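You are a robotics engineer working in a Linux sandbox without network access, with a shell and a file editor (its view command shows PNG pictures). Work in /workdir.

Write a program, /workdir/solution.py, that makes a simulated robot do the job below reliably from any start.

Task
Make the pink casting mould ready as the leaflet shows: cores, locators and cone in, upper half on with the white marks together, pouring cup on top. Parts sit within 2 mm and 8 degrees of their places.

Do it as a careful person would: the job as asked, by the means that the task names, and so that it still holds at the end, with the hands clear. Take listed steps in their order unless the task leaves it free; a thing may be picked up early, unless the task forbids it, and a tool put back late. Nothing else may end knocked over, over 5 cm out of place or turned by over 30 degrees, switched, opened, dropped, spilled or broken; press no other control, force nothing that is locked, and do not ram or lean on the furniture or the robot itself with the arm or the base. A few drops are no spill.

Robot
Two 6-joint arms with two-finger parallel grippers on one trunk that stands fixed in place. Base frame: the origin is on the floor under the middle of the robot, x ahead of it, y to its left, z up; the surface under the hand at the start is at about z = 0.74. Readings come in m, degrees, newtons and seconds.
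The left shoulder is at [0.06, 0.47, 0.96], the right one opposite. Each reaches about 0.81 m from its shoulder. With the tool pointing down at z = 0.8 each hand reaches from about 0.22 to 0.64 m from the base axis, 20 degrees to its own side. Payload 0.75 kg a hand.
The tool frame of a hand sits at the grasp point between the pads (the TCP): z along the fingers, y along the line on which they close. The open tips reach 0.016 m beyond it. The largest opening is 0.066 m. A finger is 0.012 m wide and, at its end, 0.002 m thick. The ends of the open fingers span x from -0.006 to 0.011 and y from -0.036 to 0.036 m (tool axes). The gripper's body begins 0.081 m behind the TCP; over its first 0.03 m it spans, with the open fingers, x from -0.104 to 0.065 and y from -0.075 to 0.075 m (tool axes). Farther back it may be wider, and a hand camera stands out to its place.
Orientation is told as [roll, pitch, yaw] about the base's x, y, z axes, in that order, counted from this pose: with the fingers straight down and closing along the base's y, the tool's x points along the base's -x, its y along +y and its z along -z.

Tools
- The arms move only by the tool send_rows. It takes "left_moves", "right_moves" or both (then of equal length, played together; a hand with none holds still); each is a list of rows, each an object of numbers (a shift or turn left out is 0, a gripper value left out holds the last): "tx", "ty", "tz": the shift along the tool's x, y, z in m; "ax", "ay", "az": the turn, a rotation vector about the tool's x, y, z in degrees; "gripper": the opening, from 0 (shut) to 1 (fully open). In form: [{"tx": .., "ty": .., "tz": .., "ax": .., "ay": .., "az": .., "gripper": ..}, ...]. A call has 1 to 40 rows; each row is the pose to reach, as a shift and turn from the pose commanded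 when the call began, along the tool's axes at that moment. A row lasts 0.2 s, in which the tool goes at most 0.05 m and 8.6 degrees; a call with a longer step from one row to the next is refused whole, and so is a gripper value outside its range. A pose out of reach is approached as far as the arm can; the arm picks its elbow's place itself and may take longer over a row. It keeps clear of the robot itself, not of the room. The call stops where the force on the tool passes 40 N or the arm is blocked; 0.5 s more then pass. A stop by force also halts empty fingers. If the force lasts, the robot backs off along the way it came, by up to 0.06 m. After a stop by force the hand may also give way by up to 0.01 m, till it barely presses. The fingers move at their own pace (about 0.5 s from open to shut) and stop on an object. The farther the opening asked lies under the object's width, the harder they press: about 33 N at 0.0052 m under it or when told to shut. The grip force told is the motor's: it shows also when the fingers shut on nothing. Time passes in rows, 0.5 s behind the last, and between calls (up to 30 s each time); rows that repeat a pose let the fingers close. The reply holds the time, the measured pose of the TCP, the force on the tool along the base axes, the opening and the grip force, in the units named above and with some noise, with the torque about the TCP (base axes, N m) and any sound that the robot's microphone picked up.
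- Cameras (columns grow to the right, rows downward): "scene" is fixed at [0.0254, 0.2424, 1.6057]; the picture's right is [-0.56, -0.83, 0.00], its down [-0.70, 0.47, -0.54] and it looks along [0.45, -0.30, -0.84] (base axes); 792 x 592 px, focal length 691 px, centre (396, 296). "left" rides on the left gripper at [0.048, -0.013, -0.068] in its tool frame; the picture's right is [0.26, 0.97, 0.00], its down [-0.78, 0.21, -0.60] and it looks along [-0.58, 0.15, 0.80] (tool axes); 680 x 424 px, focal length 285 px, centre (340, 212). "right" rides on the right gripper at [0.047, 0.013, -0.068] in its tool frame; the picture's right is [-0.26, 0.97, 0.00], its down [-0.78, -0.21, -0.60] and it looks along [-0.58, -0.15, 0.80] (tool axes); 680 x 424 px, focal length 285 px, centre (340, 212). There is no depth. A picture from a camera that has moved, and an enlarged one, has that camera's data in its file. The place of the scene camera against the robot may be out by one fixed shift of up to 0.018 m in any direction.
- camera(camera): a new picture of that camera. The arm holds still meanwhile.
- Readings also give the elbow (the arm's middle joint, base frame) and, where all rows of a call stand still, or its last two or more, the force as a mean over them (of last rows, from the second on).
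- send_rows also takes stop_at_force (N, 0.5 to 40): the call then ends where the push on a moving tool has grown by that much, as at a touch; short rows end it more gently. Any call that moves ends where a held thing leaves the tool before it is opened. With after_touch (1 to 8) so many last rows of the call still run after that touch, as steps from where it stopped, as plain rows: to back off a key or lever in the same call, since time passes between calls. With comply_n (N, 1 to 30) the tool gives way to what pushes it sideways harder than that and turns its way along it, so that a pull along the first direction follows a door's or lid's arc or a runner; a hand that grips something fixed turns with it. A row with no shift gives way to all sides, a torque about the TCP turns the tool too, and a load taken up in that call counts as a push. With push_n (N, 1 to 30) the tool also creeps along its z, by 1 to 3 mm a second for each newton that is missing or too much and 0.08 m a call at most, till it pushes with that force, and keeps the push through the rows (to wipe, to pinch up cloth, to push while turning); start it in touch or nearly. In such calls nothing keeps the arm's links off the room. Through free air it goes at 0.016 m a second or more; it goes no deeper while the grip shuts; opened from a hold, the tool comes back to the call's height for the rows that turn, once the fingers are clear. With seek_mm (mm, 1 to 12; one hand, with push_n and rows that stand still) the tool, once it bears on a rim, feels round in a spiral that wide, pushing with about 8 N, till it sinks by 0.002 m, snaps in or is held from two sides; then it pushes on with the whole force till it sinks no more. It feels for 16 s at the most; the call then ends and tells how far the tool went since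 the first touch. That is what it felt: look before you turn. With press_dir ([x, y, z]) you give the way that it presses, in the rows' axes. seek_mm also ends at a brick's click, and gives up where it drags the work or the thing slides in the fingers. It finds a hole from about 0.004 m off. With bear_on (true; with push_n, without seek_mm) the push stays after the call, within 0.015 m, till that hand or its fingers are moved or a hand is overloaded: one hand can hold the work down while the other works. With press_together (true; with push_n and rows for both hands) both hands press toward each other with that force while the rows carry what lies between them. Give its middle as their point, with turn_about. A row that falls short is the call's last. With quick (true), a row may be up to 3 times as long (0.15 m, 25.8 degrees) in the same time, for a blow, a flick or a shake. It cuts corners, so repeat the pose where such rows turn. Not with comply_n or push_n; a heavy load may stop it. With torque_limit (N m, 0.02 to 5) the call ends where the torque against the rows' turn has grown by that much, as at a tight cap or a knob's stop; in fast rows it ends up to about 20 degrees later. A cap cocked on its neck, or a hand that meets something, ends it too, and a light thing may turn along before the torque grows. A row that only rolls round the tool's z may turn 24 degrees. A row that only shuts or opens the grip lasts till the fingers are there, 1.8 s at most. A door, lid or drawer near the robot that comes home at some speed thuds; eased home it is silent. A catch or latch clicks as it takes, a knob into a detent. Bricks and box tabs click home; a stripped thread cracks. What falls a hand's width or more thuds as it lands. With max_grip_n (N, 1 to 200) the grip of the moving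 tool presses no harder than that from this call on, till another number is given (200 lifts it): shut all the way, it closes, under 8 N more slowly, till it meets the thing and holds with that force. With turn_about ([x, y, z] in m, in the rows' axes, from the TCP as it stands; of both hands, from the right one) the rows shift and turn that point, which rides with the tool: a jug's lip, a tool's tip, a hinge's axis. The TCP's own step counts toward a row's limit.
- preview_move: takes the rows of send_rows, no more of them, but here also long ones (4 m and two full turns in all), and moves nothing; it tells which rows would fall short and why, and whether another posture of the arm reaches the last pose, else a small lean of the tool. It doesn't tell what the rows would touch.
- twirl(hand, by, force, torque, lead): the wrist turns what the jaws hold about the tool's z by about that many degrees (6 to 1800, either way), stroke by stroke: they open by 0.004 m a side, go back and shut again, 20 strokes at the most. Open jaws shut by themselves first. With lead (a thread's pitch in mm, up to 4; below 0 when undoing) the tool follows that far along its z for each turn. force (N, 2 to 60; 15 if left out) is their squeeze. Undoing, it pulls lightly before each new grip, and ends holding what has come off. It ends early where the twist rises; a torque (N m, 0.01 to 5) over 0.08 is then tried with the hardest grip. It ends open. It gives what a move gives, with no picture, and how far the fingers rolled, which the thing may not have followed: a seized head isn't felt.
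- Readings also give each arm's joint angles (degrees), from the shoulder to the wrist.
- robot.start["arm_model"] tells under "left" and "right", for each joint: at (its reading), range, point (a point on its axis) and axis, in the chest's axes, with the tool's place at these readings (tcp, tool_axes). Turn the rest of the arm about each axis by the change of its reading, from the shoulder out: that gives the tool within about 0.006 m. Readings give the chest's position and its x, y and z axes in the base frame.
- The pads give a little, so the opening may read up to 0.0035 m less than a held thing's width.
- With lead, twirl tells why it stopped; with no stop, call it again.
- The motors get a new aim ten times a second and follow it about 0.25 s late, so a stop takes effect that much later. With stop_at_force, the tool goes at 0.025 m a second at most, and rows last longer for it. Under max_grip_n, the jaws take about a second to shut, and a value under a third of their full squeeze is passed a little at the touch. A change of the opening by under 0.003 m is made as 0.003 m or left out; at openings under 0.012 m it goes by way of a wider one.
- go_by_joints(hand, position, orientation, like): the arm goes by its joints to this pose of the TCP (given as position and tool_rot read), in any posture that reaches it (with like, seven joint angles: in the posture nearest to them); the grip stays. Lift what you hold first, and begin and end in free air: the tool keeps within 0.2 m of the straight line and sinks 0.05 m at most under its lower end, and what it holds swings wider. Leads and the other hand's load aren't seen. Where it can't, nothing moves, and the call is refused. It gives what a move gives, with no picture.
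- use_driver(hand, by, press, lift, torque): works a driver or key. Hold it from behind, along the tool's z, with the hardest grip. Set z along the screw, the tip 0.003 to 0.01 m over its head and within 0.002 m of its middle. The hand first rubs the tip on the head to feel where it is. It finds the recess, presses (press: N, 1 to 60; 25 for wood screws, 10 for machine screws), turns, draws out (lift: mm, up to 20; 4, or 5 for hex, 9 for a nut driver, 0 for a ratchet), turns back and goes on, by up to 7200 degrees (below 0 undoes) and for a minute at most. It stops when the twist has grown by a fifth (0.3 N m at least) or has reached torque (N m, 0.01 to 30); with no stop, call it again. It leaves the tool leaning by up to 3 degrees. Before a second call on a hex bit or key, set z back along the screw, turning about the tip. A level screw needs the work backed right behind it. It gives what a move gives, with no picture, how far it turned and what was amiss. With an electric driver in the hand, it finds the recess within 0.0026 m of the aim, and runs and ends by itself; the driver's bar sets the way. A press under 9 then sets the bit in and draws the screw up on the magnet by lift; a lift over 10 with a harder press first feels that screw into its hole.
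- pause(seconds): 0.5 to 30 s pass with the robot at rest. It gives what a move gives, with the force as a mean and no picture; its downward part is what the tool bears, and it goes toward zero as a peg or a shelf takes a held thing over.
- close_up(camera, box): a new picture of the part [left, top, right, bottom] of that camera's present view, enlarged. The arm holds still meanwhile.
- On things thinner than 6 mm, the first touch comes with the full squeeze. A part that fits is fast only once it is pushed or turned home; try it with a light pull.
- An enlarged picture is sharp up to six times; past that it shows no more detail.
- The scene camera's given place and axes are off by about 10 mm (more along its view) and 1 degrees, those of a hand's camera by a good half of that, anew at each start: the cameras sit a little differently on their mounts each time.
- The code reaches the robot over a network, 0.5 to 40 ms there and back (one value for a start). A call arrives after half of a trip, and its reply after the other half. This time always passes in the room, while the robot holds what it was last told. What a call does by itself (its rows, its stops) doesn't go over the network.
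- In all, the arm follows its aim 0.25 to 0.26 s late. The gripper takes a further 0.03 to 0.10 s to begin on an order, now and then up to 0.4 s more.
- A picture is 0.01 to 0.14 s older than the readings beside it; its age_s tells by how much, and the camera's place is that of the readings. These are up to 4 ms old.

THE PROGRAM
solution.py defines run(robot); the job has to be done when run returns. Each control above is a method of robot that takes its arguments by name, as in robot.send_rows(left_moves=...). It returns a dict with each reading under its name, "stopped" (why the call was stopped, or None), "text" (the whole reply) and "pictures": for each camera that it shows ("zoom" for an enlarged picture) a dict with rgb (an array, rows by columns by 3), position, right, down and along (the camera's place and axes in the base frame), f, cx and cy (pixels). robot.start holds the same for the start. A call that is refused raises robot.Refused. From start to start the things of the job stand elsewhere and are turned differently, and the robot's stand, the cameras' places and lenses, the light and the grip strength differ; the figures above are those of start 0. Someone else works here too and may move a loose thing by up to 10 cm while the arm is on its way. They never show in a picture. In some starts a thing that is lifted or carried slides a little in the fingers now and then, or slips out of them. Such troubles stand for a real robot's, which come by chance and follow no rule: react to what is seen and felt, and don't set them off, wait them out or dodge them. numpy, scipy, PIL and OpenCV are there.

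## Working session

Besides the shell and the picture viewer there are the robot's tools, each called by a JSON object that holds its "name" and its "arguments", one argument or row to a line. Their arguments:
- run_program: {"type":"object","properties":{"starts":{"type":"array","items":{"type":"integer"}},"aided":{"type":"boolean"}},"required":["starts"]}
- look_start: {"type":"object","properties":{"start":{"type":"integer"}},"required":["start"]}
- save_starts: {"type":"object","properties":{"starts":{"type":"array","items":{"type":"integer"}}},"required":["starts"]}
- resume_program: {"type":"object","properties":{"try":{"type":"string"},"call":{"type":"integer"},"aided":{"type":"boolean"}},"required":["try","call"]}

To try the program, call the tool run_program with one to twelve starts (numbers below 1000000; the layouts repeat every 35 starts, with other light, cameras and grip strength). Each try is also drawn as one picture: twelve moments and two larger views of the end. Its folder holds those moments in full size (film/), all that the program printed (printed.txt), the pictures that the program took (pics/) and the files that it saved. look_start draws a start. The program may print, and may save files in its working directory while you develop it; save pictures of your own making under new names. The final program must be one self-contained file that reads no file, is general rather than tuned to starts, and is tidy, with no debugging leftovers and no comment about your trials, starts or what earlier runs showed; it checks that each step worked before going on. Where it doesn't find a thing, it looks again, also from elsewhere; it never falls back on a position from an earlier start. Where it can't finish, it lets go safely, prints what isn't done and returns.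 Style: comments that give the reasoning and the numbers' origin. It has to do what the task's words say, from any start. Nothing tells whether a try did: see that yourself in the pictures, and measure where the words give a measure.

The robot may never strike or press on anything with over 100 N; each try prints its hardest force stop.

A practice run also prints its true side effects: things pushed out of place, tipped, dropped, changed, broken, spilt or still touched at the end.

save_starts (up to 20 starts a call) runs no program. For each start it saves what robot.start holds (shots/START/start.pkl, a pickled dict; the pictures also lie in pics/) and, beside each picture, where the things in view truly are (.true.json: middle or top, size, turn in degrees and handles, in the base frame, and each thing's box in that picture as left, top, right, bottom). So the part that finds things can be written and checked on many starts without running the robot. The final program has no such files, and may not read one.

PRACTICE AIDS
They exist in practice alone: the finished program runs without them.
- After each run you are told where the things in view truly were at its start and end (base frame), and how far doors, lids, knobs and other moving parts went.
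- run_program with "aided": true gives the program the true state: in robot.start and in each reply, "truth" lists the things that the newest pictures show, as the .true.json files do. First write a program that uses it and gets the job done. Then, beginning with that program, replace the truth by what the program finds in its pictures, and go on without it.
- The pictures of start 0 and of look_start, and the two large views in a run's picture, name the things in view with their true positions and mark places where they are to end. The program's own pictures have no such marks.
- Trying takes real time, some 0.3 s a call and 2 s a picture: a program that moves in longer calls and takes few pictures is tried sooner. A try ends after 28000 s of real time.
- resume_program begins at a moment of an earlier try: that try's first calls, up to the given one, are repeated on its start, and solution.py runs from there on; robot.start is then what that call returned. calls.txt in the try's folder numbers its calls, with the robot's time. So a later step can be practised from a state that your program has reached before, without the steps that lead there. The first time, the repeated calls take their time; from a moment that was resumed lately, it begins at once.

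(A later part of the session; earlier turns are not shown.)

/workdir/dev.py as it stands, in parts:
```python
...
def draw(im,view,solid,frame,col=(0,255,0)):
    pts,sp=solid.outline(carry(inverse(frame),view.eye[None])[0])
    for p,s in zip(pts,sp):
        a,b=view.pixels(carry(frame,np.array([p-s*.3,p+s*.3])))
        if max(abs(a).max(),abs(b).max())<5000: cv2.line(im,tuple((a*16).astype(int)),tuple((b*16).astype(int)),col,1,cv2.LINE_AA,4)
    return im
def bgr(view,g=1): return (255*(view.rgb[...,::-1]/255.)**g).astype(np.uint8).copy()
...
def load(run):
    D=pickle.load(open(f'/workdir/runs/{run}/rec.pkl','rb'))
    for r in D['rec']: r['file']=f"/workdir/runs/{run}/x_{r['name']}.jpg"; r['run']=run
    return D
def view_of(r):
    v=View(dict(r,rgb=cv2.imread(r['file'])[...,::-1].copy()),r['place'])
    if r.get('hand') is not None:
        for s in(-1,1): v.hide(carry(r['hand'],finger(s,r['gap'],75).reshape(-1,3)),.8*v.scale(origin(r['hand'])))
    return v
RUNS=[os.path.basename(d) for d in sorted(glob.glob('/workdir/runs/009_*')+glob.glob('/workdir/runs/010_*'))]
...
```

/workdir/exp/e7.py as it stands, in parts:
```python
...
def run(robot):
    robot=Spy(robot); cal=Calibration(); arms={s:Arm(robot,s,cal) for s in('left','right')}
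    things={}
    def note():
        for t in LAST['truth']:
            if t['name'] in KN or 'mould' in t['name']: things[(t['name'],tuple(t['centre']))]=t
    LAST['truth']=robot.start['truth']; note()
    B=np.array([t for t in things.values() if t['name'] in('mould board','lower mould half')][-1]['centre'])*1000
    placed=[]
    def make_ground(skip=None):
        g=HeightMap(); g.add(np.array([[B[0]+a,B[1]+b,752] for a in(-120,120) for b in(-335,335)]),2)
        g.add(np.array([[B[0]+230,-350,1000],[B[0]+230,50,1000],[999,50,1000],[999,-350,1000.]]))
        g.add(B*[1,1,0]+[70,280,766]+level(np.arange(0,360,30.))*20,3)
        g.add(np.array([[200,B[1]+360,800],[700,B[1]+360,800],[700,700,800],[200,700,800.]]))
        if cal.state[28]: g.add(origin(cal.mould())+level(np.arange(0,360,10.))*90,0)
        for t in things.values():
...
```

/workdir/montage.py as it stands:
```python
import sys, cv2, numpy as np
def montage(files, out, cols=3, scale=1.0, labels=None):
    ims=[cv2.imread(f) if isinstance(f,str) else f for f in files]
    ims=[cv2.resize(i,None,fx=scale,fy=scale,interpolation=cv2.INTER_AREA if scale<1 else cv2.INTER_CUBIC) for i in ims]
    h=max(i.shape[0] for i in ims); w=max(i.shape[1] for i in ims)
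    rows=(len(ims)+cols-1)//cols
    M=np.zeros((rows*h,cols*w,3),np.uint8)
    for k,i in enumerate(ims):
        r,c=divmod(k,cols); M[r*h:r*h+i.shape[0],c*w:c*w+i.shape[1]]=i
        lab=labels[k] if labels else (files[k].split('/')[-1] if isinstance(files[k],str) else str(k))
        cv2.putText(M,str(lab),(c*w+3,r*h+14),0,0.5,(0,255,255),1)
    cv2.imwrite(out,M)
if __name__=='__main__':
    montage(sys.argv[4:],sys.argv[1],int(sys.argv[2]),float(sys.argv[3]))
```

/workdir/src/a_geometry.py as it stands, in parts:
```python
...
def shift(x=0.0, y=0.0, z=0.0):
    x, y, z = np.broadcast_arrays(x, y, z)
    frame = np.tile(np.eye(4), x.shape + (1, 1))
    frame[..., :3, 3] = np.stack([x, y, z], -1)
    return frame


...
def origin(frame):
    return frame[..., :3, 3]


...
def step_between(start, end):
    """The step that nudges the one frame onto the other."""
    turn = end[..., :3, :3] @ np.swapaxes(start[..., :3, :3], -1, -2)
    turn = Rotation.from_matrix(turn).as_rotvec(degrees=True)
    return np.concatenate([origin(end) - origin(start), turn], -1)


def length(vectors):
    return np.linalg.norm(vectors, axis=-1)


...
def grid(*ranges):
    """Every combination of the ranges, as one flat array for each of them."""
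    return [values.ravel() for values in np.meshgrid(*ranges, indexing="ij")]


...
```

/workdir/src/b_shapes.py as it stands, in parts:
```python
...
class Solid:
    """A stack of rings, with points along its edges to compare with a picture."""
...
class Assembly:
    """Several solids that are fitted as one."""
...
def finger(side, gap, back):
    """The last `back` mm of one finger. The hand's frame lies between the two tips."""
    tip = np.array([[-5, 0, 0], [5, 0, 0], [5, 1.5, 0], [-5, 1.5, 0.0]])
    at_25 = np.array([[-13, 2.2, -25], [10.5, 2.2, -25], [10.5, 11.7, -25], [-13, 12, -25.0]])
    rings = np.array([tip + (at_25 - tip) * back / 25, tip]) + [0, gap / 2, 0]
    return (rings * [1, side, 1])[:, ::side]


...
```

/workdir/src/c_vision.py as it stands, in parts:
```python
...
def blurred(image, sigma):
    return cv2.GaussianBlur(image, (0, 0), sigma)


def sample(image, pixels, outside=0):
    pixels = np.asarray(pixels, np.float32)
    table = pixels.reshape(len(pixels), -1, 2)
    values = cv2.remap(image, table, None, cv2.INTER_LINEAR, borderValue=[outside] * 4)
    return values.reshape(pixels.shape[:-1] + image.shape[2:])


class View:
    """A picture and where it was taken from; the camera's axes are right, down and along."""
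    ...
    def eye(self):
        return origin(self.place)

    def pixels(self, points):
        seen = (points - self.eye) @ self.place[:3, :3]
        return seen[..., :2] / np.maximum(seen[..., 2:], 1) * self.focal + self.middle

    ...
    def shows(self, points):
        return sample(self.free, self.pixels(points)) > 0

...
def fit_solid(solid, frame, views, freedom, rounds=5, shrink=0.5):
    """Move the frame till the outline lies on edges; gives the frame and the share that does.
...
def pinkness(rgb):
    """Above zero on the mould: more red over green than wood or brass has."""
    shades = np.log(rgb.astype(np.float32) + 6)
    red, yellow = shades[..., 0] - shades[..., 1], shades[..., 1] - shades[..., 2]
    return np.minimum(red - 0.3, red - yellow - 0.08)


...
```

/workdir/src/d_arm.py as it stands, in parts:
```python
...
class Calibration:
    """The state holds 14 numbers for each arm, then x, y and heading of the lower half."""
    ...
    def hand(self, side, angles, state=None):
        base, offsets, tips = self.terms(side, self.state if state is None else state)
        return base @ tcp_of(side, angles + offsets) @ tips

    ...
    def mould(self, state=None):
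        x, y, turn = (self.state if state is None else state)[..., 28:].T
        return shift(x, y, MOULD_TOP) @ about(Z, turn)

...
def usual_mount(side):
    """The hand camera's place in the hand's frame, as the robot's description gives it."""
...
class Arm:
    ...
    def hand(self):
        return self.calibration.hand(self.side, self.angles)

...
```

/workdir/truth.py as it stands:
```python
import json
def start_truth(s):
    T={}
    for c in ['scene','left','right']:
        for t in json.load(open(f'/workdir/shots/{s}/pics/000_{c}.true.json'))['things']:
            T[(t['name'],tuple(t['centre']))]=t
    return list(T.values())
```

View /workdir/v/m.png

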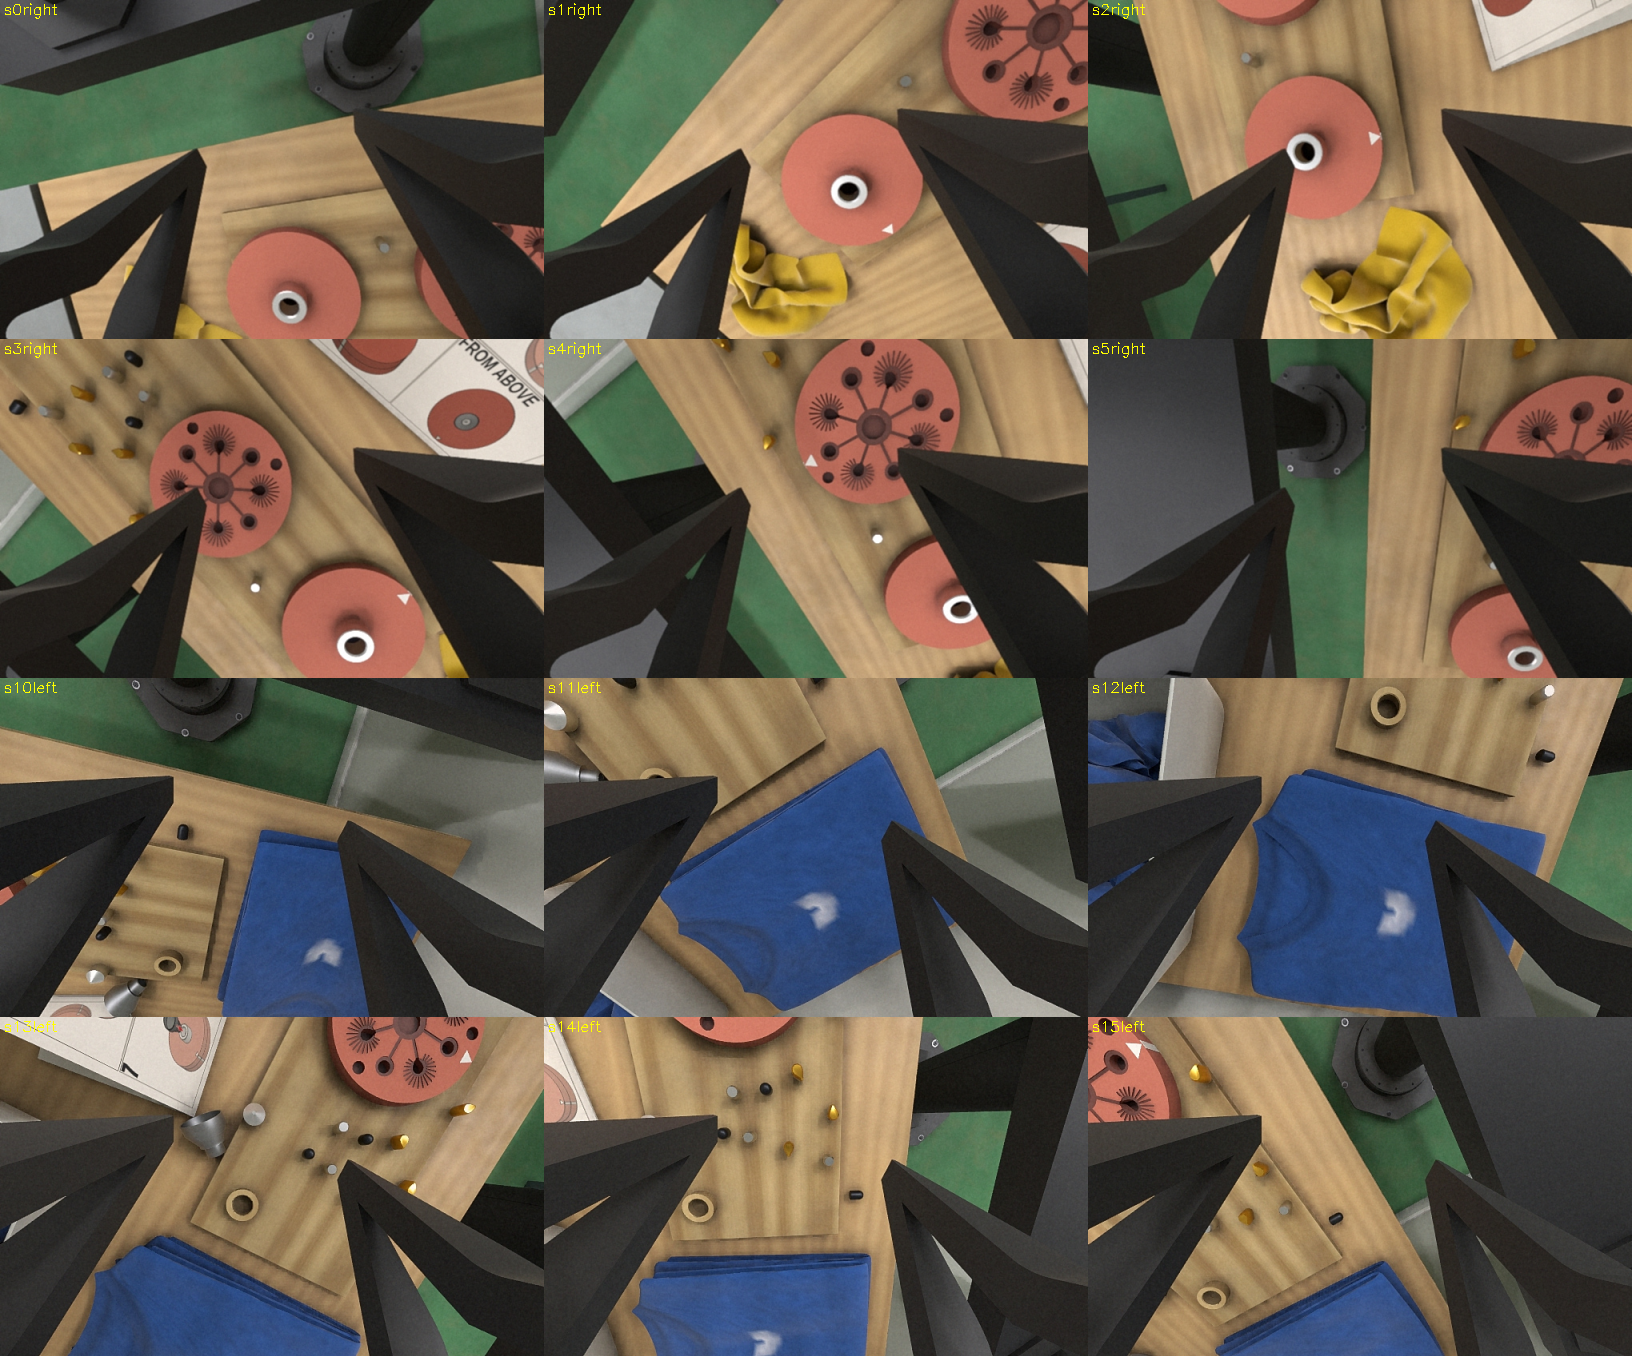

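```bash
cd /workdir && cat >> dev.py <<'E'
def final_views(run,first='sm'):
    D=load(run); cal=Calibration(); cal.state=D['cal']; out=[]
    for r in D['rec']:
        if r['name'][0] in first:
            r['hand']=cal.hand(r['side'],r['angles']); r['place']=r['hand']@D['mounts'][r['side']]
            v=view_of(r); v.rec=r; out.append(v)
    return D,cal,out
E
cat > t1.py <<'E'
from dev import *
for run in RUNS:
    D,cal,V=final_views(run,'s')
    B=[t for t in D['things'] if t['name']=='mould board']; B=np.array(B[0]['centre'])*1000
    for side in('left','right'):
        acc={}
        for v in V:
            if v.rec['side']!=side: continue
            s=np.log(blurred(v.rgb.astype(np.float32),.8)+6); f=np.dstack([s[...,1],s[...,0]-s[...,1],s[...,1]-s[...,2]])
            def add(n,P):
                P=P[v.shows(P)]
                if len(P): acc.setdefault(n,[]).append(sample(f,v.pixels(P)))
            x,y=grid(np.arange(-110,110,5.),np.arange(110,320,5.)); add('board',np.c_[x+B[0],y+B[1],752+0*x])
            x,y=grid(np.arange(-190,-135,5.),np.arange(-300,320,5.)); add('table',np.c_[x+B[0],y+B[1],740+0*x])
            x,y=grid(np.arange(-60,60,5.),np.arange(-60,60,5.)); add('pink',np.c_[x,y,0*x]+origin(cal.mould()))
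        print(run,side,B[:2],' '.join(f"{n} {np.percentile(np.concatenate(a),[10,50,90],axis=0).T.round(2).tolist()}".replace(', ',' ') if 0 else n+' '+' '.join('%.2f/%.2f/%.2f'%tuple(q) for q in np.percentile(np.concatenate(a),[10,50,90],axis=0).T) for n,a in acc.items()))
E
python3 t1.py
```

```text
009_start20 left [460. -23.] board 4.59/4.81/4.98 0.15/0.18/0.22 0.33/0.36/0.39 table 4.82/4.92/5.04 0.17/0.19/0.21 0.27/0.32/0.36 pink 3.96/4.51/4.72 0.37/0.51/0.54 0.07/0.16/0.19
009_start20 right [460. -23.] table 4.76/4.87/4.98 0.16/0.18/0.20 0.28/0.31/0.35 pink 3.89/4.43/4.65 0.39/0.50/0.53 0.09/0.16/0.18 board 4.57/4.78/4.94 0.14/0.16/0.19 0.32/0.35/0.40
009_start6 left [410. -23.] board 4.49/5.06/5.25 0.11/0.13/0.17 0.28/0.35/0.39 table 4.84/5.09/5.23 0.13/0.15/0.18 0.26/0.32/0.37 pink 4.31/4.78/4.94 0.32/0.47/0.49 0.09/0.17/0.20
009_start6 right [410. -23.] table 4.60/4.85/5.00 0.16/0.18/0.19 0.30/0.34/0.37 pink 4.00/4.53/4.77 0.40/0.50/0.52 0.10/0.17/0.19 board 4.41/4.76/4.95 0.13/0.15/0.19 0.32/0.36/0.40
010_start0 left [460. -73.] board 4.30/4.83/5.01 0.12/0.15/0.19 0.31/0.36/0.40 table 4.82/4.96/5.05 0.14/0.16/0.18 0.27/0.32/0.37 pink 4.01/4.53/4.70 0.36/0.50/0.52 0.10/0.18/0.20
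010_start0 right [460. -73.] table 4.66/4.76/4.89 0.18/0.20/0.22 0.31/0.34/0.38 pink 3.78/4.33/4.52 0.42/0.53/0.56 0.12/0.19/0.21 board 4.36/4.60/4.75 0.17/0.19/0.21 0.35/0.38/0.41
010_start13 left [410. -73.] board 4.44/4.89/5.08 0.12/0.15/0.18 0.26/0.31/0.35 table 4.73/5.00/5.18 0.14/0.16/0.19 0.22/0.28/0.33 pink 4.24/4.67/4.83 0.34/0.48/0.50 0.04/0.13/0.16
010_start13 right [410. -73.] table 4.49/4.74/4.86 0.18/0.20/0.21 0.27/0.32/0.35 pink 3.88/4.42/4.60 0.40/0.51/0.54 0.08/0.14/0.17 board 4.18/4.51/4.71 0.15/0.17/0.20 0.31/0.34/0.38
010_start16 left [510. -73.] board 4.69/4.93/5.07 0.15/0.17/0.21 0.31/0.34/0.38 table 5.02/5.11/5.17 0.16/0.18/0.20 0.23/0.29/0.33 pink 4.17/4.61/4.84 0.35/0.51/0.53 0.06/0.15/0.18
010_start16 right [510. -73.] table 4.95/5.04/5.13 0.17/0.18/0.20 0.27/0.30/0.34 pink 3.86/4.47/4.69 0.39/0.52/0.54 0.08/0.15/0.17 board 4.45/4.78/4.94 0.16/0.18/0.21 0.32/0.34/0.39
010_start18 left [410. -73.] board 4.42/4.76/4.92 0.13/0.16/0.19 0.32/0.35/0.39 table 4.61/4.83/4.94 0.15/0.18/0.20 0.27/0.33/0.37 pink 4.00/4.47/4.67 0.35/0.49/0.52 0.09/0.17/0.19
010_start18 right [410. -73.] table 4.54/4.74/4.89 0.17/0.18/0.20 0.26/0.30/0.34 pink 3.89/4.44/4.61 0.39/0.50/0.53 0.06/0.13/0.16 board 4.33/4.66/4.83 0.14/0.16/0.20 0.28/0.32/0.36
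010_start2 left [410. -73.] board 4.23/4.87/5.07 0.09/0.16/0.20 0.17/0.35/0.38 table 4.67/4.93/5.06 0.15/0.18/0.20 0.27/0.32/0.36 pink 4.15/4.61/4.85 0.36/0.50/0.52 0.08/0.17/0.19
010_start2 right [410. -73.] table 4.42/4.67/4.82 0.21/0.23/0.25 0.31/0.36/0.40 pink 3.79/4.39/4.56 0.44/0.55/0.58 0.12/0.18/0.21 board 4.21/4.65/4.83 0.18/0.21/0.24 0.34/0.38/0.42
010_start23 left [416. -75.] board 4.26/4.77/4.98 0.11/0.15/0.19 0.23/0.34/0.38 table 4.73/4.93/5.02 0.15/0.17/0.19 0.27/0.31/0.35 pink 4.03/4.54/4.73 0.36/0.49/0.52 0.07/0.16/0.19
010_start23 right [416. -75.] table 4.45/4.67/4.78 0.19/0.20/0.22 0.31/0.35/0.38 pink 3.82/4.30/4.51 0.40/0.52/0.56 0.11/0.18/0.21 board 4.23/4.56/4.72 0.16/0.18/0.22 0.34/0.38/0.43
010_start31 left [410. -23.] board 4.61/4.89/5.03 0.16/0.19/0.23 0.39/0.42/0.45 table 4.50/4.78/5.02 0.19/0.22/0.54 0.23/0.38/0.42 pink 4.05/4.59/4.77 0.36/0.52/0.55 0.13/0.21/0.26
010_start31 right [410. -23.] table 4.16/4.50/4.77 0.23/0.25/0.58 0.27/0.40/0.45 pink 3.79/4.27/4.50 0.45/0.57/0.60 0.18/0.25/0.28 board 4.18/4.41/4.56 0.21/0.23/0.26 0.43/0.46/0.51
010_start34 left [410. -23.] board 4.25/4.90/5.09 0.11/0.15/0.19 0.27/0.36/0.40 table 4.81/5.01/5.16 0.15/0.17/0.19 0.28/0.33/0.37 pink 4.30/4.73/4.91 0.35/0.48/0.50 0.10/0.18/0.21
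010_start34 right [410. -23.] table 4.55/4.76/4.90 0.15/0.17/0.19 0.30/0.35/0.38 pink 3.92/4.44/4.64 0.40/0.50/0.52 0.12/0.18/0.20 board 4.18/4.64/4.82 0.13/0.15/0.19 0.33/0.37/0.42
```

```bash
cd /workdir && cat > t1.py <<'E'
from truth import *
import numpy as np
for s in range(35):
    T=start_truth(s)
    f=lambda n:[(tuple(int(round(c*1000)) for c in t['centre']),t.get('yaw'),t.get('tilt')) for t in T if t['name']==n]
    print(s,'B',f('mould board'),'M',f('lower mould half'),'U',f('upper mould half'),'C',f('pouring cup'))
print(set(t['name'] for s in range(35) for t in start_truth(s)))
E
python3 t1.py; grep -i -n "board\|side eff" runs/010_start23/printed.txt | head
```

```text
0 B [((460, -73, 753), -90.0, 0)] M [((460, -73, 762), -90.0, 0)] U [((515, -301, 773), 16.0, 0)] C [((497, 215, 775), -152.0, 0)]
1 B [] M [((460, -73, 762), -90.0, 0)] U [((460, -298, 773), -55.0, 0)] C [((530, 207, 775), -90.0, 0)]
2 B [((410, -73, 753), -90.0, 0)] M [((410, -73, 762), -90.0, 0)] U [((410, -298, 773), -55.0, 0)] C [((453, 190, 775), 114.0, 0)]
3 B [((410, 27, 753), -90.0, 0)] M [((410, 27, 762), -90.0, 0)] U [((378, -193, 773), 9.0, 0)] C [((304, 316, 775), -111.0, 0)]
4 B [((410, 27, 753), -90.0, 0)] M [((410, 27, 762), -90.0, 0)] U [((393, -214, 773), -6.0, 0)] C [((513, 313, 775), -15.0, 0)]
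5 B [((410, -23, 753), -90.0, 0)] M [((410, -23, 762), -90.0, 0)] U [((333, -259, 773), 80.0, 0)] C [((441, 208, 775), -120.0, 0)]
6 B [((410, -23, 753), -90.0, 0)] M [((410, -23, 762), -90.0, 0)] U [((478, -232, 773), -88.0, 0)] C [((462, 220, 775), 93.0, 0)]
7 B [((460, -73, 753), -90.0, 0)] M [((460, -73, 762), -90.0, 0)] U [((440, -302, 773), -76.0, 0)] C [((530, 207, 775), -90.0, 0)]
8 B [((410, -73, 753), -90.0, 0)] M [((410, -73, 762), -90.0, 0)] U [((410, -298, 773), -55.0, 0)] C [((448, 208, 775), -65.0, 0)]
9 B [((460, -73, 753), -90.0, 0)] M [((460, -73, 762), -90.0, 0)] U [((504, -298, 773), 21.0, 0)] C [((374, 181, 775), -9.0, 0)]
10 B [((410, -23, 753), -90.0, 0)] M [((410, -23, 762), -90.0, 0)] U [((436, -255, 773), 79.0, 0)] C [((526, 228, 775), -112.0, 0)]
11 B [((460, -73, 753), -90.0, 0)] M [((460, -73, 762), -90.0, 0)] U [((534, -314, 773), 90.0, 0)] C [((450, 123, 775), -18.0, 0)]
12 B [((451, -30, 753), -90.0, 0)] M [((451, -30, 762), -90.0, 0)] U [((449, -255, 773), -55.0, 0)] C [((570, 236, 775), -2.0, 0)]
13 B [((410, -73, 753), -90.0, 0)] M [((381, -63, 762), 5.0, 0)] U [((410, -298, 773), -55.0, 0)] C [((519, 175, 775), 115.0, 0)]
14 B [] M [((460, -73, 762), -90.0, 0)] U [((427, -296, 773), -79.0, 0)] C [((572, 143, 775), 113.0, 0)]
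15 B [((410, -23, 753), -90.0, 0)] M [((410, -23, 762), -90.0, 0)] U [((320, -258, 773), 95.0, 0)] C [((480, 257, 775), -90.0, 0)]
16 B [((510, -73, 753), -90.0, 0)] M [((510, -73, 762), -90.0, 0)] U [((511, -326, 773), 90.0, 0)] C [((654, 152, 760), 174.0, 67)]
17 B [((460, -73, 753), -90.0, 0)] M [((460, -73, 762), -90.0, 0)] U [((466, -273, 773), -180.0, 0)] C [((530, 207, 775), -90.0, 0)]
18 B [((410, -73, 753), -90.0, 0)] M [((395, -56, 762), -1.0, 0)] U [((425, -286, 773), -179.0, 0)] C [((520, 202, 775), 90.0, 0)]
19 B [((460, -73, 753), -90.0, 0)] M [((460, -73, 762), -90.0, 0)] U [((514, -287, 773), -100.0, 0)] C [((530, 207, 775), -90.0, 0)]
20 B [((460, -23, 753), -90.0, 0)] M [((460, -23, 762), -90.0, 0)] U [((486, -271, 773), 89.0, 0)] C [((628, 224, 759), 90.0, 68)]
21 B [((410, -73, 753), -90.0, 0)] M [((410, -73, 762), -90.0, 0)] U [((410, -298, 773), -55.0, 0)] C [((445, 170, 775), 8.0, 0)]
22 B [((460, -73, 753), -90.0, 0)] M [((460, -73, 762), -90.0, 0)] U [((422, -307, 773), 10.0, 0)] C [((496, 162, 775), 99.0, 0)]
23 B [] M [((418, -63, 762), -177.0, 0)] U [((418, -300, 773), -55.0, 0)] C [((484, 206, 775), -90.0, 0)]
24 B [((460, -73, 753), -90.0, 0)] M [((460, -73, 762), -90.0, 0)] U [((521, -297, 773), -10.0, 0)] C [((572, 135, 775), 133.0, 0)]
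25 B [((410, -73, 753), -90.0, 0)] M [((410, -73, 762), -90.0, 0)] U [((445, -285, 773), 10.0, 0)] C [((480, 207, 775), -90.0, 0)]
26 B [((410, -73, 753), -90.0, 0)] M [((410, -73, 762), -90.0, 0)] U [((410, -298, 773), -55.0, 0)] C [((480, 207, 775), -90.0, 0)]
27 B [((410, -23, 753), -90.0, 0)] M [((410, -23, 762), -90.0, 0)] U [((445, -251, 773), 106.0, 0)] C [((523, 231, 775), 153.0, 0)]
28 B [((458, -75, 753), -90.0, 0)] M [((458, -75, 762), -90.0, 0)] U [((511, -301, 773), 84.0, 0)] C [((527, 205, 775), -90.0, 0)]
29 B [] M [((410, -73, 762), -90.0, 0)] U [((410, -298, 773), -55.0, 0)] C [((480, 162, 775), 119.0, 0)]
30 B [((410, -23, 753), -90.0, 0)] M [((410, -23, 762), -90.0, 0)] U [((410, -248, 773), -55.0, 0)] C [((529, 248, 775), 36.0, 0)]
31 B [((410, -23, 753), -90.0, 0)] M [((324, -16, 762), -92.0, 0)] U [((461, -264, 773), -90.0, 0)] C [((572, 270, 760), -3.0, 67)]
32 B [((460, -73, 753), -90.0, 0)] M [((460, -73, 762), -90.0, 0)] U [((509, -322, 773), -92.0, 0)] C [((568, 182, 775), 117.0, 0)]
33 B [((460, -23, 753), -90.0, 0)] M [((460, -23, 762), -90.0, 0)] U [((493, -262, 773), 95.0, 0)] C [((562, 269, 775), -176.0, 0)]
34 B [((410, -23, 753), -90.0, 0)] M [((410, -23, 762), -90.0, 0)] U [((455, -228, 773), 179.0, 0)] C [((432, 214, 775), -144.0, 0)]
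{'upper mould half', 'mould board', 'lower mould half', 'round core', 'pouring cup', 'domed locator', 'folded work t-shirt', 'spreader cone', 'drop core'}
```

```bash
cd /workdir && cat > sv.py <<'E'
from dev import *
TG=np.stack([*np.meshgrid(np.arange(500)*2.,np.arange(800)*2.-800),np.zeros((800,500))],-1).astype(np.float32)
def disc(r): return cv2.getStructuringElement(cv2.MORPH_ELLIPSE,(2*r+1,2*r+1))
WOOD,GOLD,STEEL,BLACK,PINK,OTHER,PAPER=range(1,8)
def colours(view):
    rgb=blurred(view.rgb.astype(np.float32),.8); s=np.log(rgb+6)
    t=np.dstack([s[...,1],s[...,0]-s[...,1],s[...,1]-s[...,2]]); usual=np.array([4.75,.18,.35])
    woody=(abs(t-usual)<[.8,.1,.15]).all(-1)&(view.free>0)
    if woody.mean()>.03: usual=np.median(t[woody],0)
    light,red,yellow=np.moveaxis(t-usual,-1,0)
    pink=pinkness(rgb)>0
    neutral=(abs(red+.15)<.1)&(abs(yellow+.3)<.17)
    return np.select([view.free==0,pink,(yellow>.25)&(red>-.12),(light<-1.)&(yellow<-.1)&(abs(red+.1)<.2)&(yellow>-.5),neutral&(light>.05),neutral,(abs(red)<.11)&(abs(yellow)<.25)],[0,PINK,GOLD,BLACK,PAPER,STEEL,WOOD],OTHER).astype(np.uint8)
def onto(view,cl,z):
    P=TG+np.float32([0,0,z]); px=view.pixels(P).astype(np.float32)
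    o=cv2.remap(cl,px,None,cv2.INTER_NEAREST)
    o[length(P[...,:2]-view.eye[:2])>1.3*(view.eye[2]-z)]=0
    return o
PAL=np.array([[0,0,0],[90,130,160],[0,220,255],[200,120,0],[255,0,255],[120,120,255],[0,120,0],[255,255,255]],np.uint8)
if __name__=='__main__':
    import sys
    D,cal,V=final_views(sys.argv[1],'s')
    montage([PAL[colours(v)] for v in V],'v/m.png',3,.8)
E
python3 sv.py 010_start16
```

```text
(no output)
```

View /workdir/v/m.png

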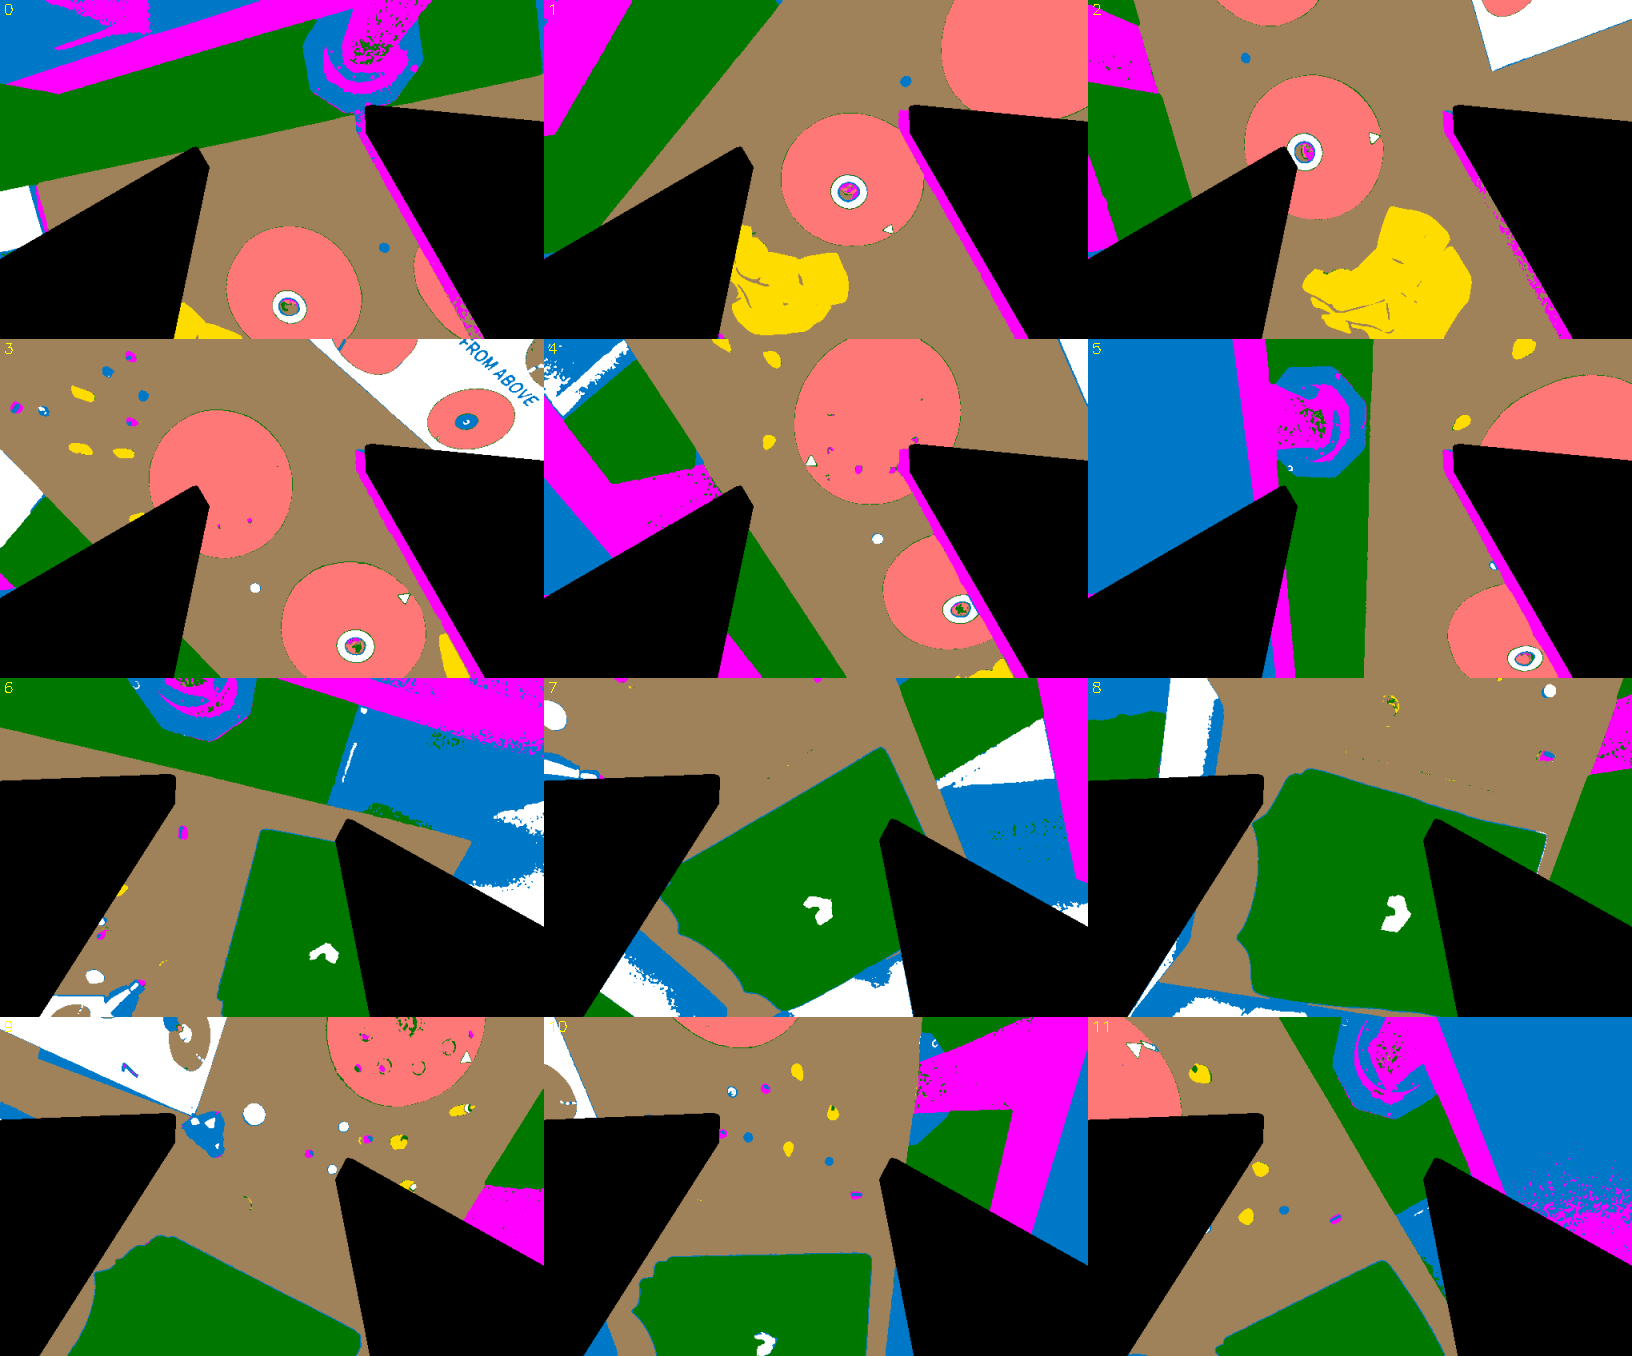

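```bash
cd /workdir && cat > t1.py <<'E'
from dev import *
ims=[];L=[]
for run in RUNS:
    D,cal,V=final_views(run,'s')
    for k in (1,7):
        v=V[k]; r=v.rec; im=bgr(v,.7)
        for s in(-1,1): draw(im,v,Solid(finger(s,r['gap'],16),.8),r['hand'])
        ims.append(im[90:250,170:510]); L.append(run[4:]+r['side']+' %.1f'%r['gap'])
        print(run,r['side'],step_between(usual_mount(r['side']),D['mounts'][r['side']]))
montage(ims,'v/m.png',4,1.2,L)
E
python3 t1.py; head -3 runs/010_start16/printed.txt
```

```text
009_start20 right [-5.89  1.83  5.36  0.59 -0.53 -0.21]
009_start20 left [-3.8  -0.3   1.16 -0.14 -0.31  0.11]
009_start6 right [-5.51 -1.82 12.15  0.19 -0.53  0.18]
009_start6 left [ 5.46  2.94 -4.24  0.32  0.02  0.06]
010_start0 right [-1.36  1.99  4.68 -0.21 -0.71  0.13]
010_start0 left [ 5.01  4.15 -1.98 -0.16  0.1  -0.41]
010_start13 right [ 2.56  1.34 -2.54 -0.56  0.02  0.41]
010_start13 left [ 5.2  -5.24 -7.71  0.69  0.01  0.08]
010_start16 right [-0.93 -2.98  6.92  0.68 -0.27  0.4 ]
010_start16 left [-3.53  5.92  6.94  0.39 -0.31 -0.17]
010_start18 right [ 8.24 -0.79 -1.78 -0.02  0.05 -0.24]
010_start18 left [-1.31  1.93  4.99 -0.26 -0.12  0.03]
010_start2 right [ 1.52 -2.32  7.14 -0.04 -0.31  0.32]
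010_start2 left [-6.21  3.69  7.41  0.48 -0.6   0.9 ]
010_start23 right [-5.95 -7.59  7.18  0.21 -0.76  0.48]
010_start23 left [ 1.52 -0.79  4.19  0.55 -0.03  0.04]
010_start31 right [ 1.57 -6.9   0.94  0.2  -0.26  0.01]
010_start31 left [-0.73  1.09  8.29 -0.27 -0.68  0.13]
010_start34 right [-7.21 -1.21 10.94 -0.17 -1.09  0.59]
010_start34 left [ 0.77  6.21 -1.23 -0.15 -0.29  0.33]
left mount 0.52 [-3.53  5.92  6.94  0.39 -0.31 -0.17]
right mount 0.33 [-0.93 -2.98  6.92  0.68 -0.27  0.4 ]
122 calls
```

View /workdir/v/m.png

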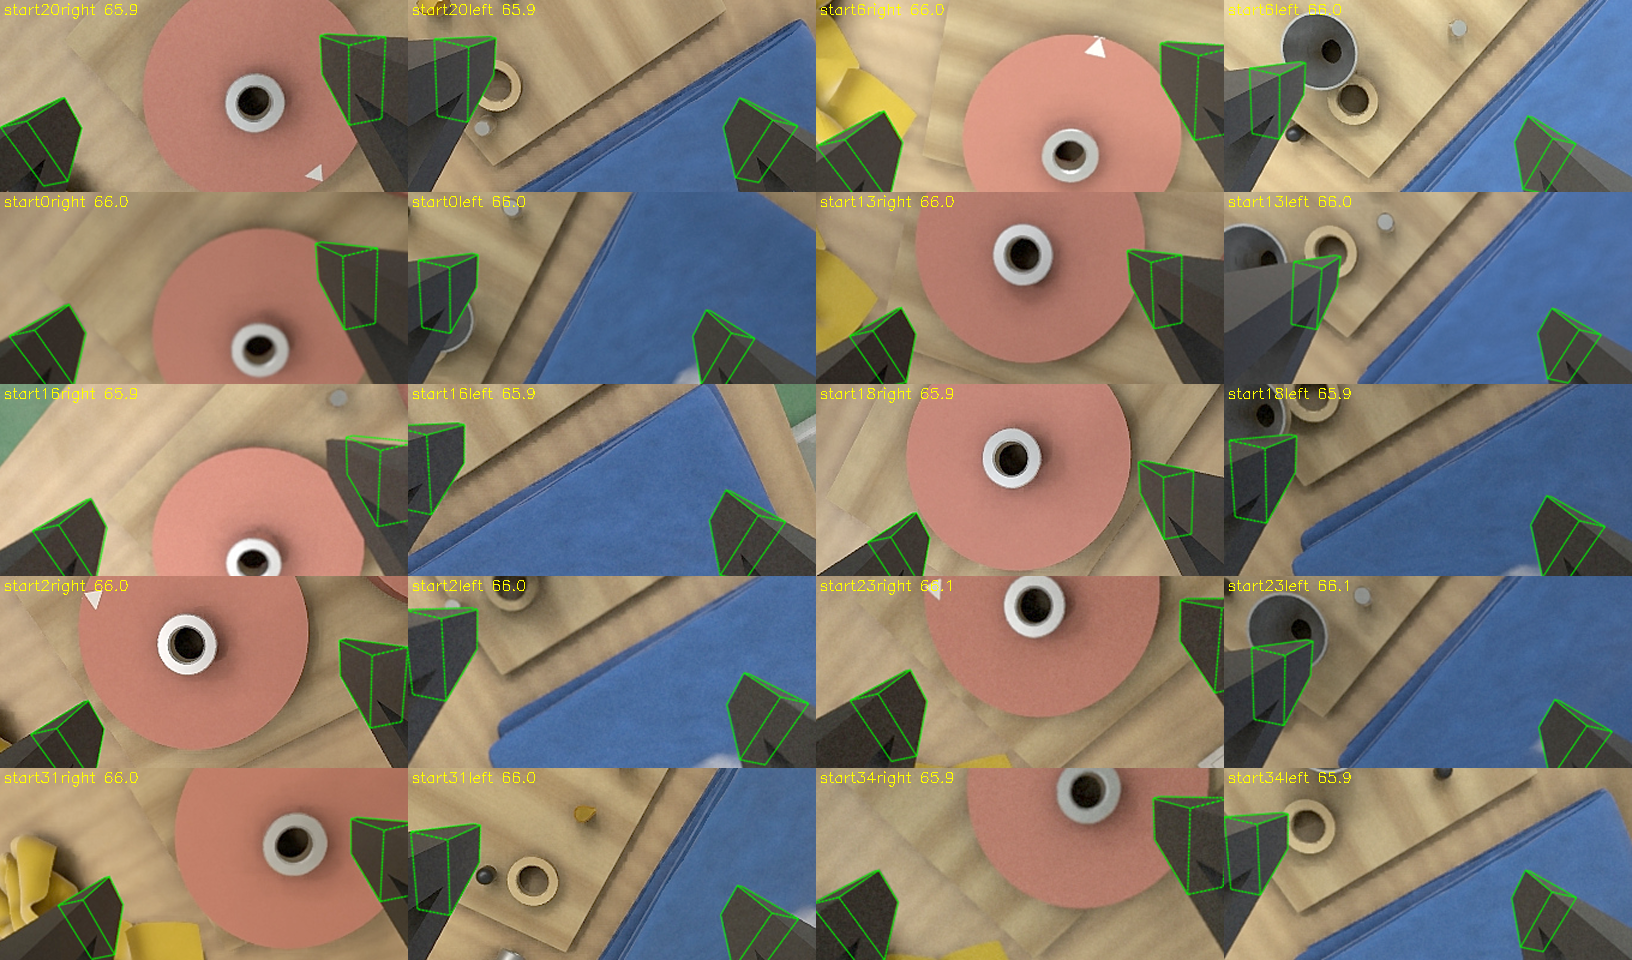

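```bash
cd /workdir && ls runs/010_start16/pics | head -12; python3 - <<'E'
from dev import *
F=[]
for run in RUNS:
    F+=sorted(glob.glob(f'runs/{run}/pics/*zoom*.png'))[:2]
print(F[:4]); montage(F,'v/m.png',5,.45,[f.split('/')[1] for f in F])
E
```

```text
000_left.json
000_left.png
000_right.json
000_right.png
000_scene.json
000_scene.png
002_zoom.json
002_zoom.png
004_zoom.json
004_zoom.png
008_right.json
008_right.png
['runs/009_start20/pics/002_zoom.png', 'runs/009_start20/pics/004_zoom.png', 'runs/009_start6/pics/002_zoom.png', 'runs/009_start6/pics/004_zoom.png']
```

View /workdir/v/m.png

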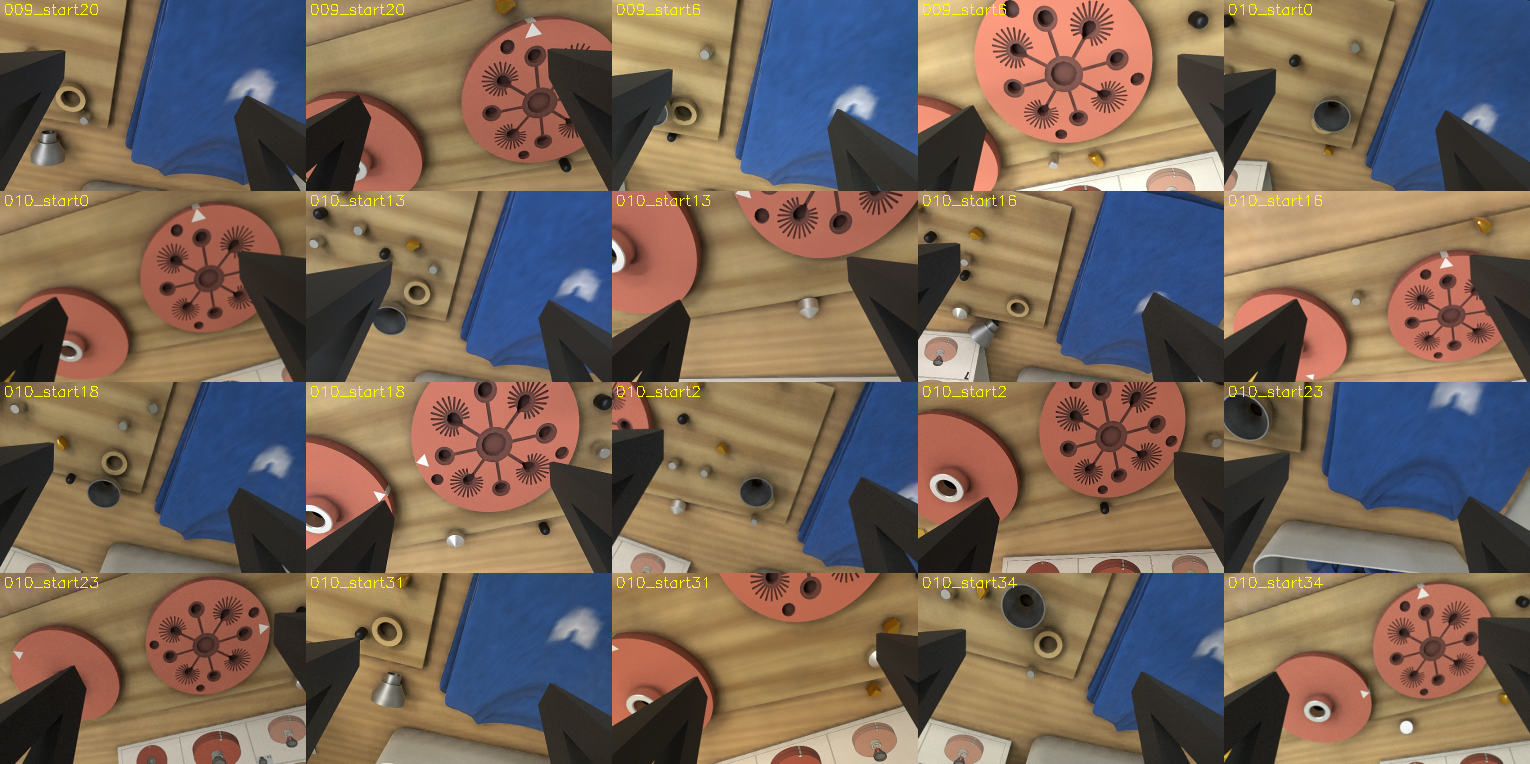

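```bash
cd /workdir && cat > t1.py <<'E'
from dev import *
import json
tips=Assembly([Solid(finger(s,66,16),.8) for s in(-1,1)])
def mk(f,side):
    j=json.load(open(f[:-4]+'.json')); j=j.get('camera',j); return View(dict(j,rgb=cv2.imread(f)[...,::-1].copy()),usual_mount(side))
def search(views,g,top,dark=False):
    V=views
    if dark:
        V=[]
        for v in views:
            w=View(dict(rgb=np.dstack([v.rgb.max(-1).clip(60,90)]*3),f=v.focal,cx=v.middle[0]+.5,cy=v.middle[1]+.5),v.place); V.append(w)
    fits=[fit_solid(tips,shift(x,y,z),V,np.eye(6)[:3]*3,2) for x,y,z in zip(*grid(g,g,g))]
    fits.sort(key=lambda f:-f[1])
    fits=[fit_solid(tips,f,views,np.diag([1,1,1,.4,.4,.4]),5,.6) for f,_ in fits[:top]]
    return max(fits,key=lambda f:f[1])
for run in RUNS:
    for f,side in zip(sorted(glob.glob(f'runs/{run}/pics/*zoom*.png'))[:2],('left','right')):
        v=mk(f,side); out=[]
        for g,top,dark in(([-8,0,8],1,0),([-8,0,8],6,0),([-8,0,8],6,1),([-12,-6,0,6,12],8,0)):
            t=time.time(); fr,sc=search([v],g,top,dark); out.append('%s %.2f'%(origin(fr).round(1),sc))
        print(run,side,' | '.join(out))
E
python3 t1.py; cat runs/010_start16/pics/004_zoom.json
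```

```text
009_start20 left [ 4.2  0.2 -0.9] 0.45 | [ 4.3  0.3 -1. ] 0.46 | [ 4.2  0.2 -0.9] 0.46 | [ 4.3  0.2 -0.8] 0.46
009_start20 right [ 6.6 -1.2 -4.7] 0.45 | [ 6.5 -1.1 -4.6] 0.45 | [ 6.6 -1.1 -4.6] 0.45 | [ 6.5 -1.1 -4.7] 0.45
009_start6 left [-5.5 -2.4  4.2] 0.45 | [-5.4 -2.4  4. ] 0.46 | [-5.5 -2.4  4.1] 0.46 | [-5.4 -2.4  4. ] 0.46
009_start6 right [  6.1   2.2 -11.8] 0.52 | [  6.3   2.2 -11.9] 0.53 | [  6.3   2.2 -11.9] 0.53 | [  6.3   2.2 -11.9] 0.53
010_start0 left [-5.2 -4.7  1.9] 0.46 | [-5.2 -4.7  1.9] 0.47 | [-5.2 -4.8  2. ] 0.47 | [ -8.4  -5.1 -20.3] 0.48
010_start0 right [ 2.3 -2.2 -4.2] 0.43 | [ 2.3 -2.2 -4.2] 0.43 | [ 2.3 -2.2 -4.2] 0.42 | [ 2.3 -2.1 -4.3] 0.43
010_start13 left [-5.2  6.4  7.5] 0.45 | [-5.2  6.5  7.5] 0.45 | [-5.2  6.5  7.5] 0.45 | [-5.1  6.5  7.4] 0.45
010_start13 right [-2.7 -1.9  2.4] 0.46 | [-2.8 -1.8  2.7] 0.46 | [-2.8 -1.8  2.7] 0.46 | [-2.7 -1.8  2.5] 0.46
010_start16 left [ 3.9 -5.6 -6.5] 0.52 | [ 3.9 -5.5 -6.6] 0.52 | [ 3.8 -5.5 -6.6] 0.52 | [ 3.9 -5.5 -6.6] 0.52
010_start16 right [ 0.9  4.7 -7.3] 0.40 | [-1.7  1.2 -0. ] 0.44 | [-1.7  1.2 -0.1] 0.44 | [-1.6  1.1 -0.1] 0.44
010_start18 left [ 1.5 -2.2 -4.7] 0.50 | [ 1.5 -2.2 -4.7] 0.50 | [ 1.5 -2.2 -4.8] 0.50 | [ 1.5 -2.2 -4.7] 0.51
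010_start18 right [-8.3  0.5  1.8] 0.44 | [-8.4  0.5  1.9] 0.45 | [-8.2  0.4  1.8] 0.45 | [-8.3  0.5  1.8] 0.45
010_start2 left [ 7.2 -2.4 -7.1] 0.47 | [ 7.3 -2.4 -7.5] 0.48 | [ 7.3 -2.4 -7.3] 0.48 | [ 7.3 -2.4 -7.5] 0.48
010_start2 right [-1.2  2.5 -6.9] 0.46 | [-1.2  2.5 -6.9] 0.46 | [-1.2  2.5 -6.9] 0.46 | [-1.1  2.5 -6.9] 0.46
010_start23 left [-1.3  1.6 -4.4] 0.47 | [-1.4  1.5 -4.4] 0.48 | [-1.3  1.5 -4.4] 0.48 | [-1.4  1.5 -4.4] 0.48
010_start23 right [ 7.2  8.2 -6.9] 0.53 | [ 7.2  8.2 -6.9] 0.54 | [ 7.1  8.2 -6.9] 0.53 | [ 7.2  8.1 -7. ] 0.54
010_start31 left [ 1.7 -1.4 -7.7] 0.48 | [ 1.7 -1.3 -7.8] 0.48 | [ 1.6 -1.4 -7.7] 0.48 | [ 1.7 -1.4 -7.7] 0.48
010_start31 right [-1.2  7.2 -0.7] 0.51 | [-1.2  7.2 -0.7] 0.51 | [-1.1  7.3 -0.8] 0.52 | [-1.2  7.3 -0.7] 0.52
010_start34 left [-0.4 -6.2  1.6] 0.48 | [-0.3 -6.2  1.7] 0.49 | [-0.3 -6.2  1.6] 0.49 | [-0.4 -6.2  1.7] 0.49
010_start34 right [ 8.3  1.3 -9.9] 0.49 | [  8.3   1.5 -10. ] 0.50 | [ 8.4  1.4 -9.9] 0.50 | [ 8.3  1.5 -9.9] 0.50
{"position": [0.2866, -0.1034, 1.0702], "right": [0.2518, 0.9677, -0.0159], "down": [0.7834, -0.1942, 0.5903], "along": [0.5682, -0.161, -0.807], "f": 561.1, "cx": 345.6, "cy": 291.8, "age_s": 0.094}
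```

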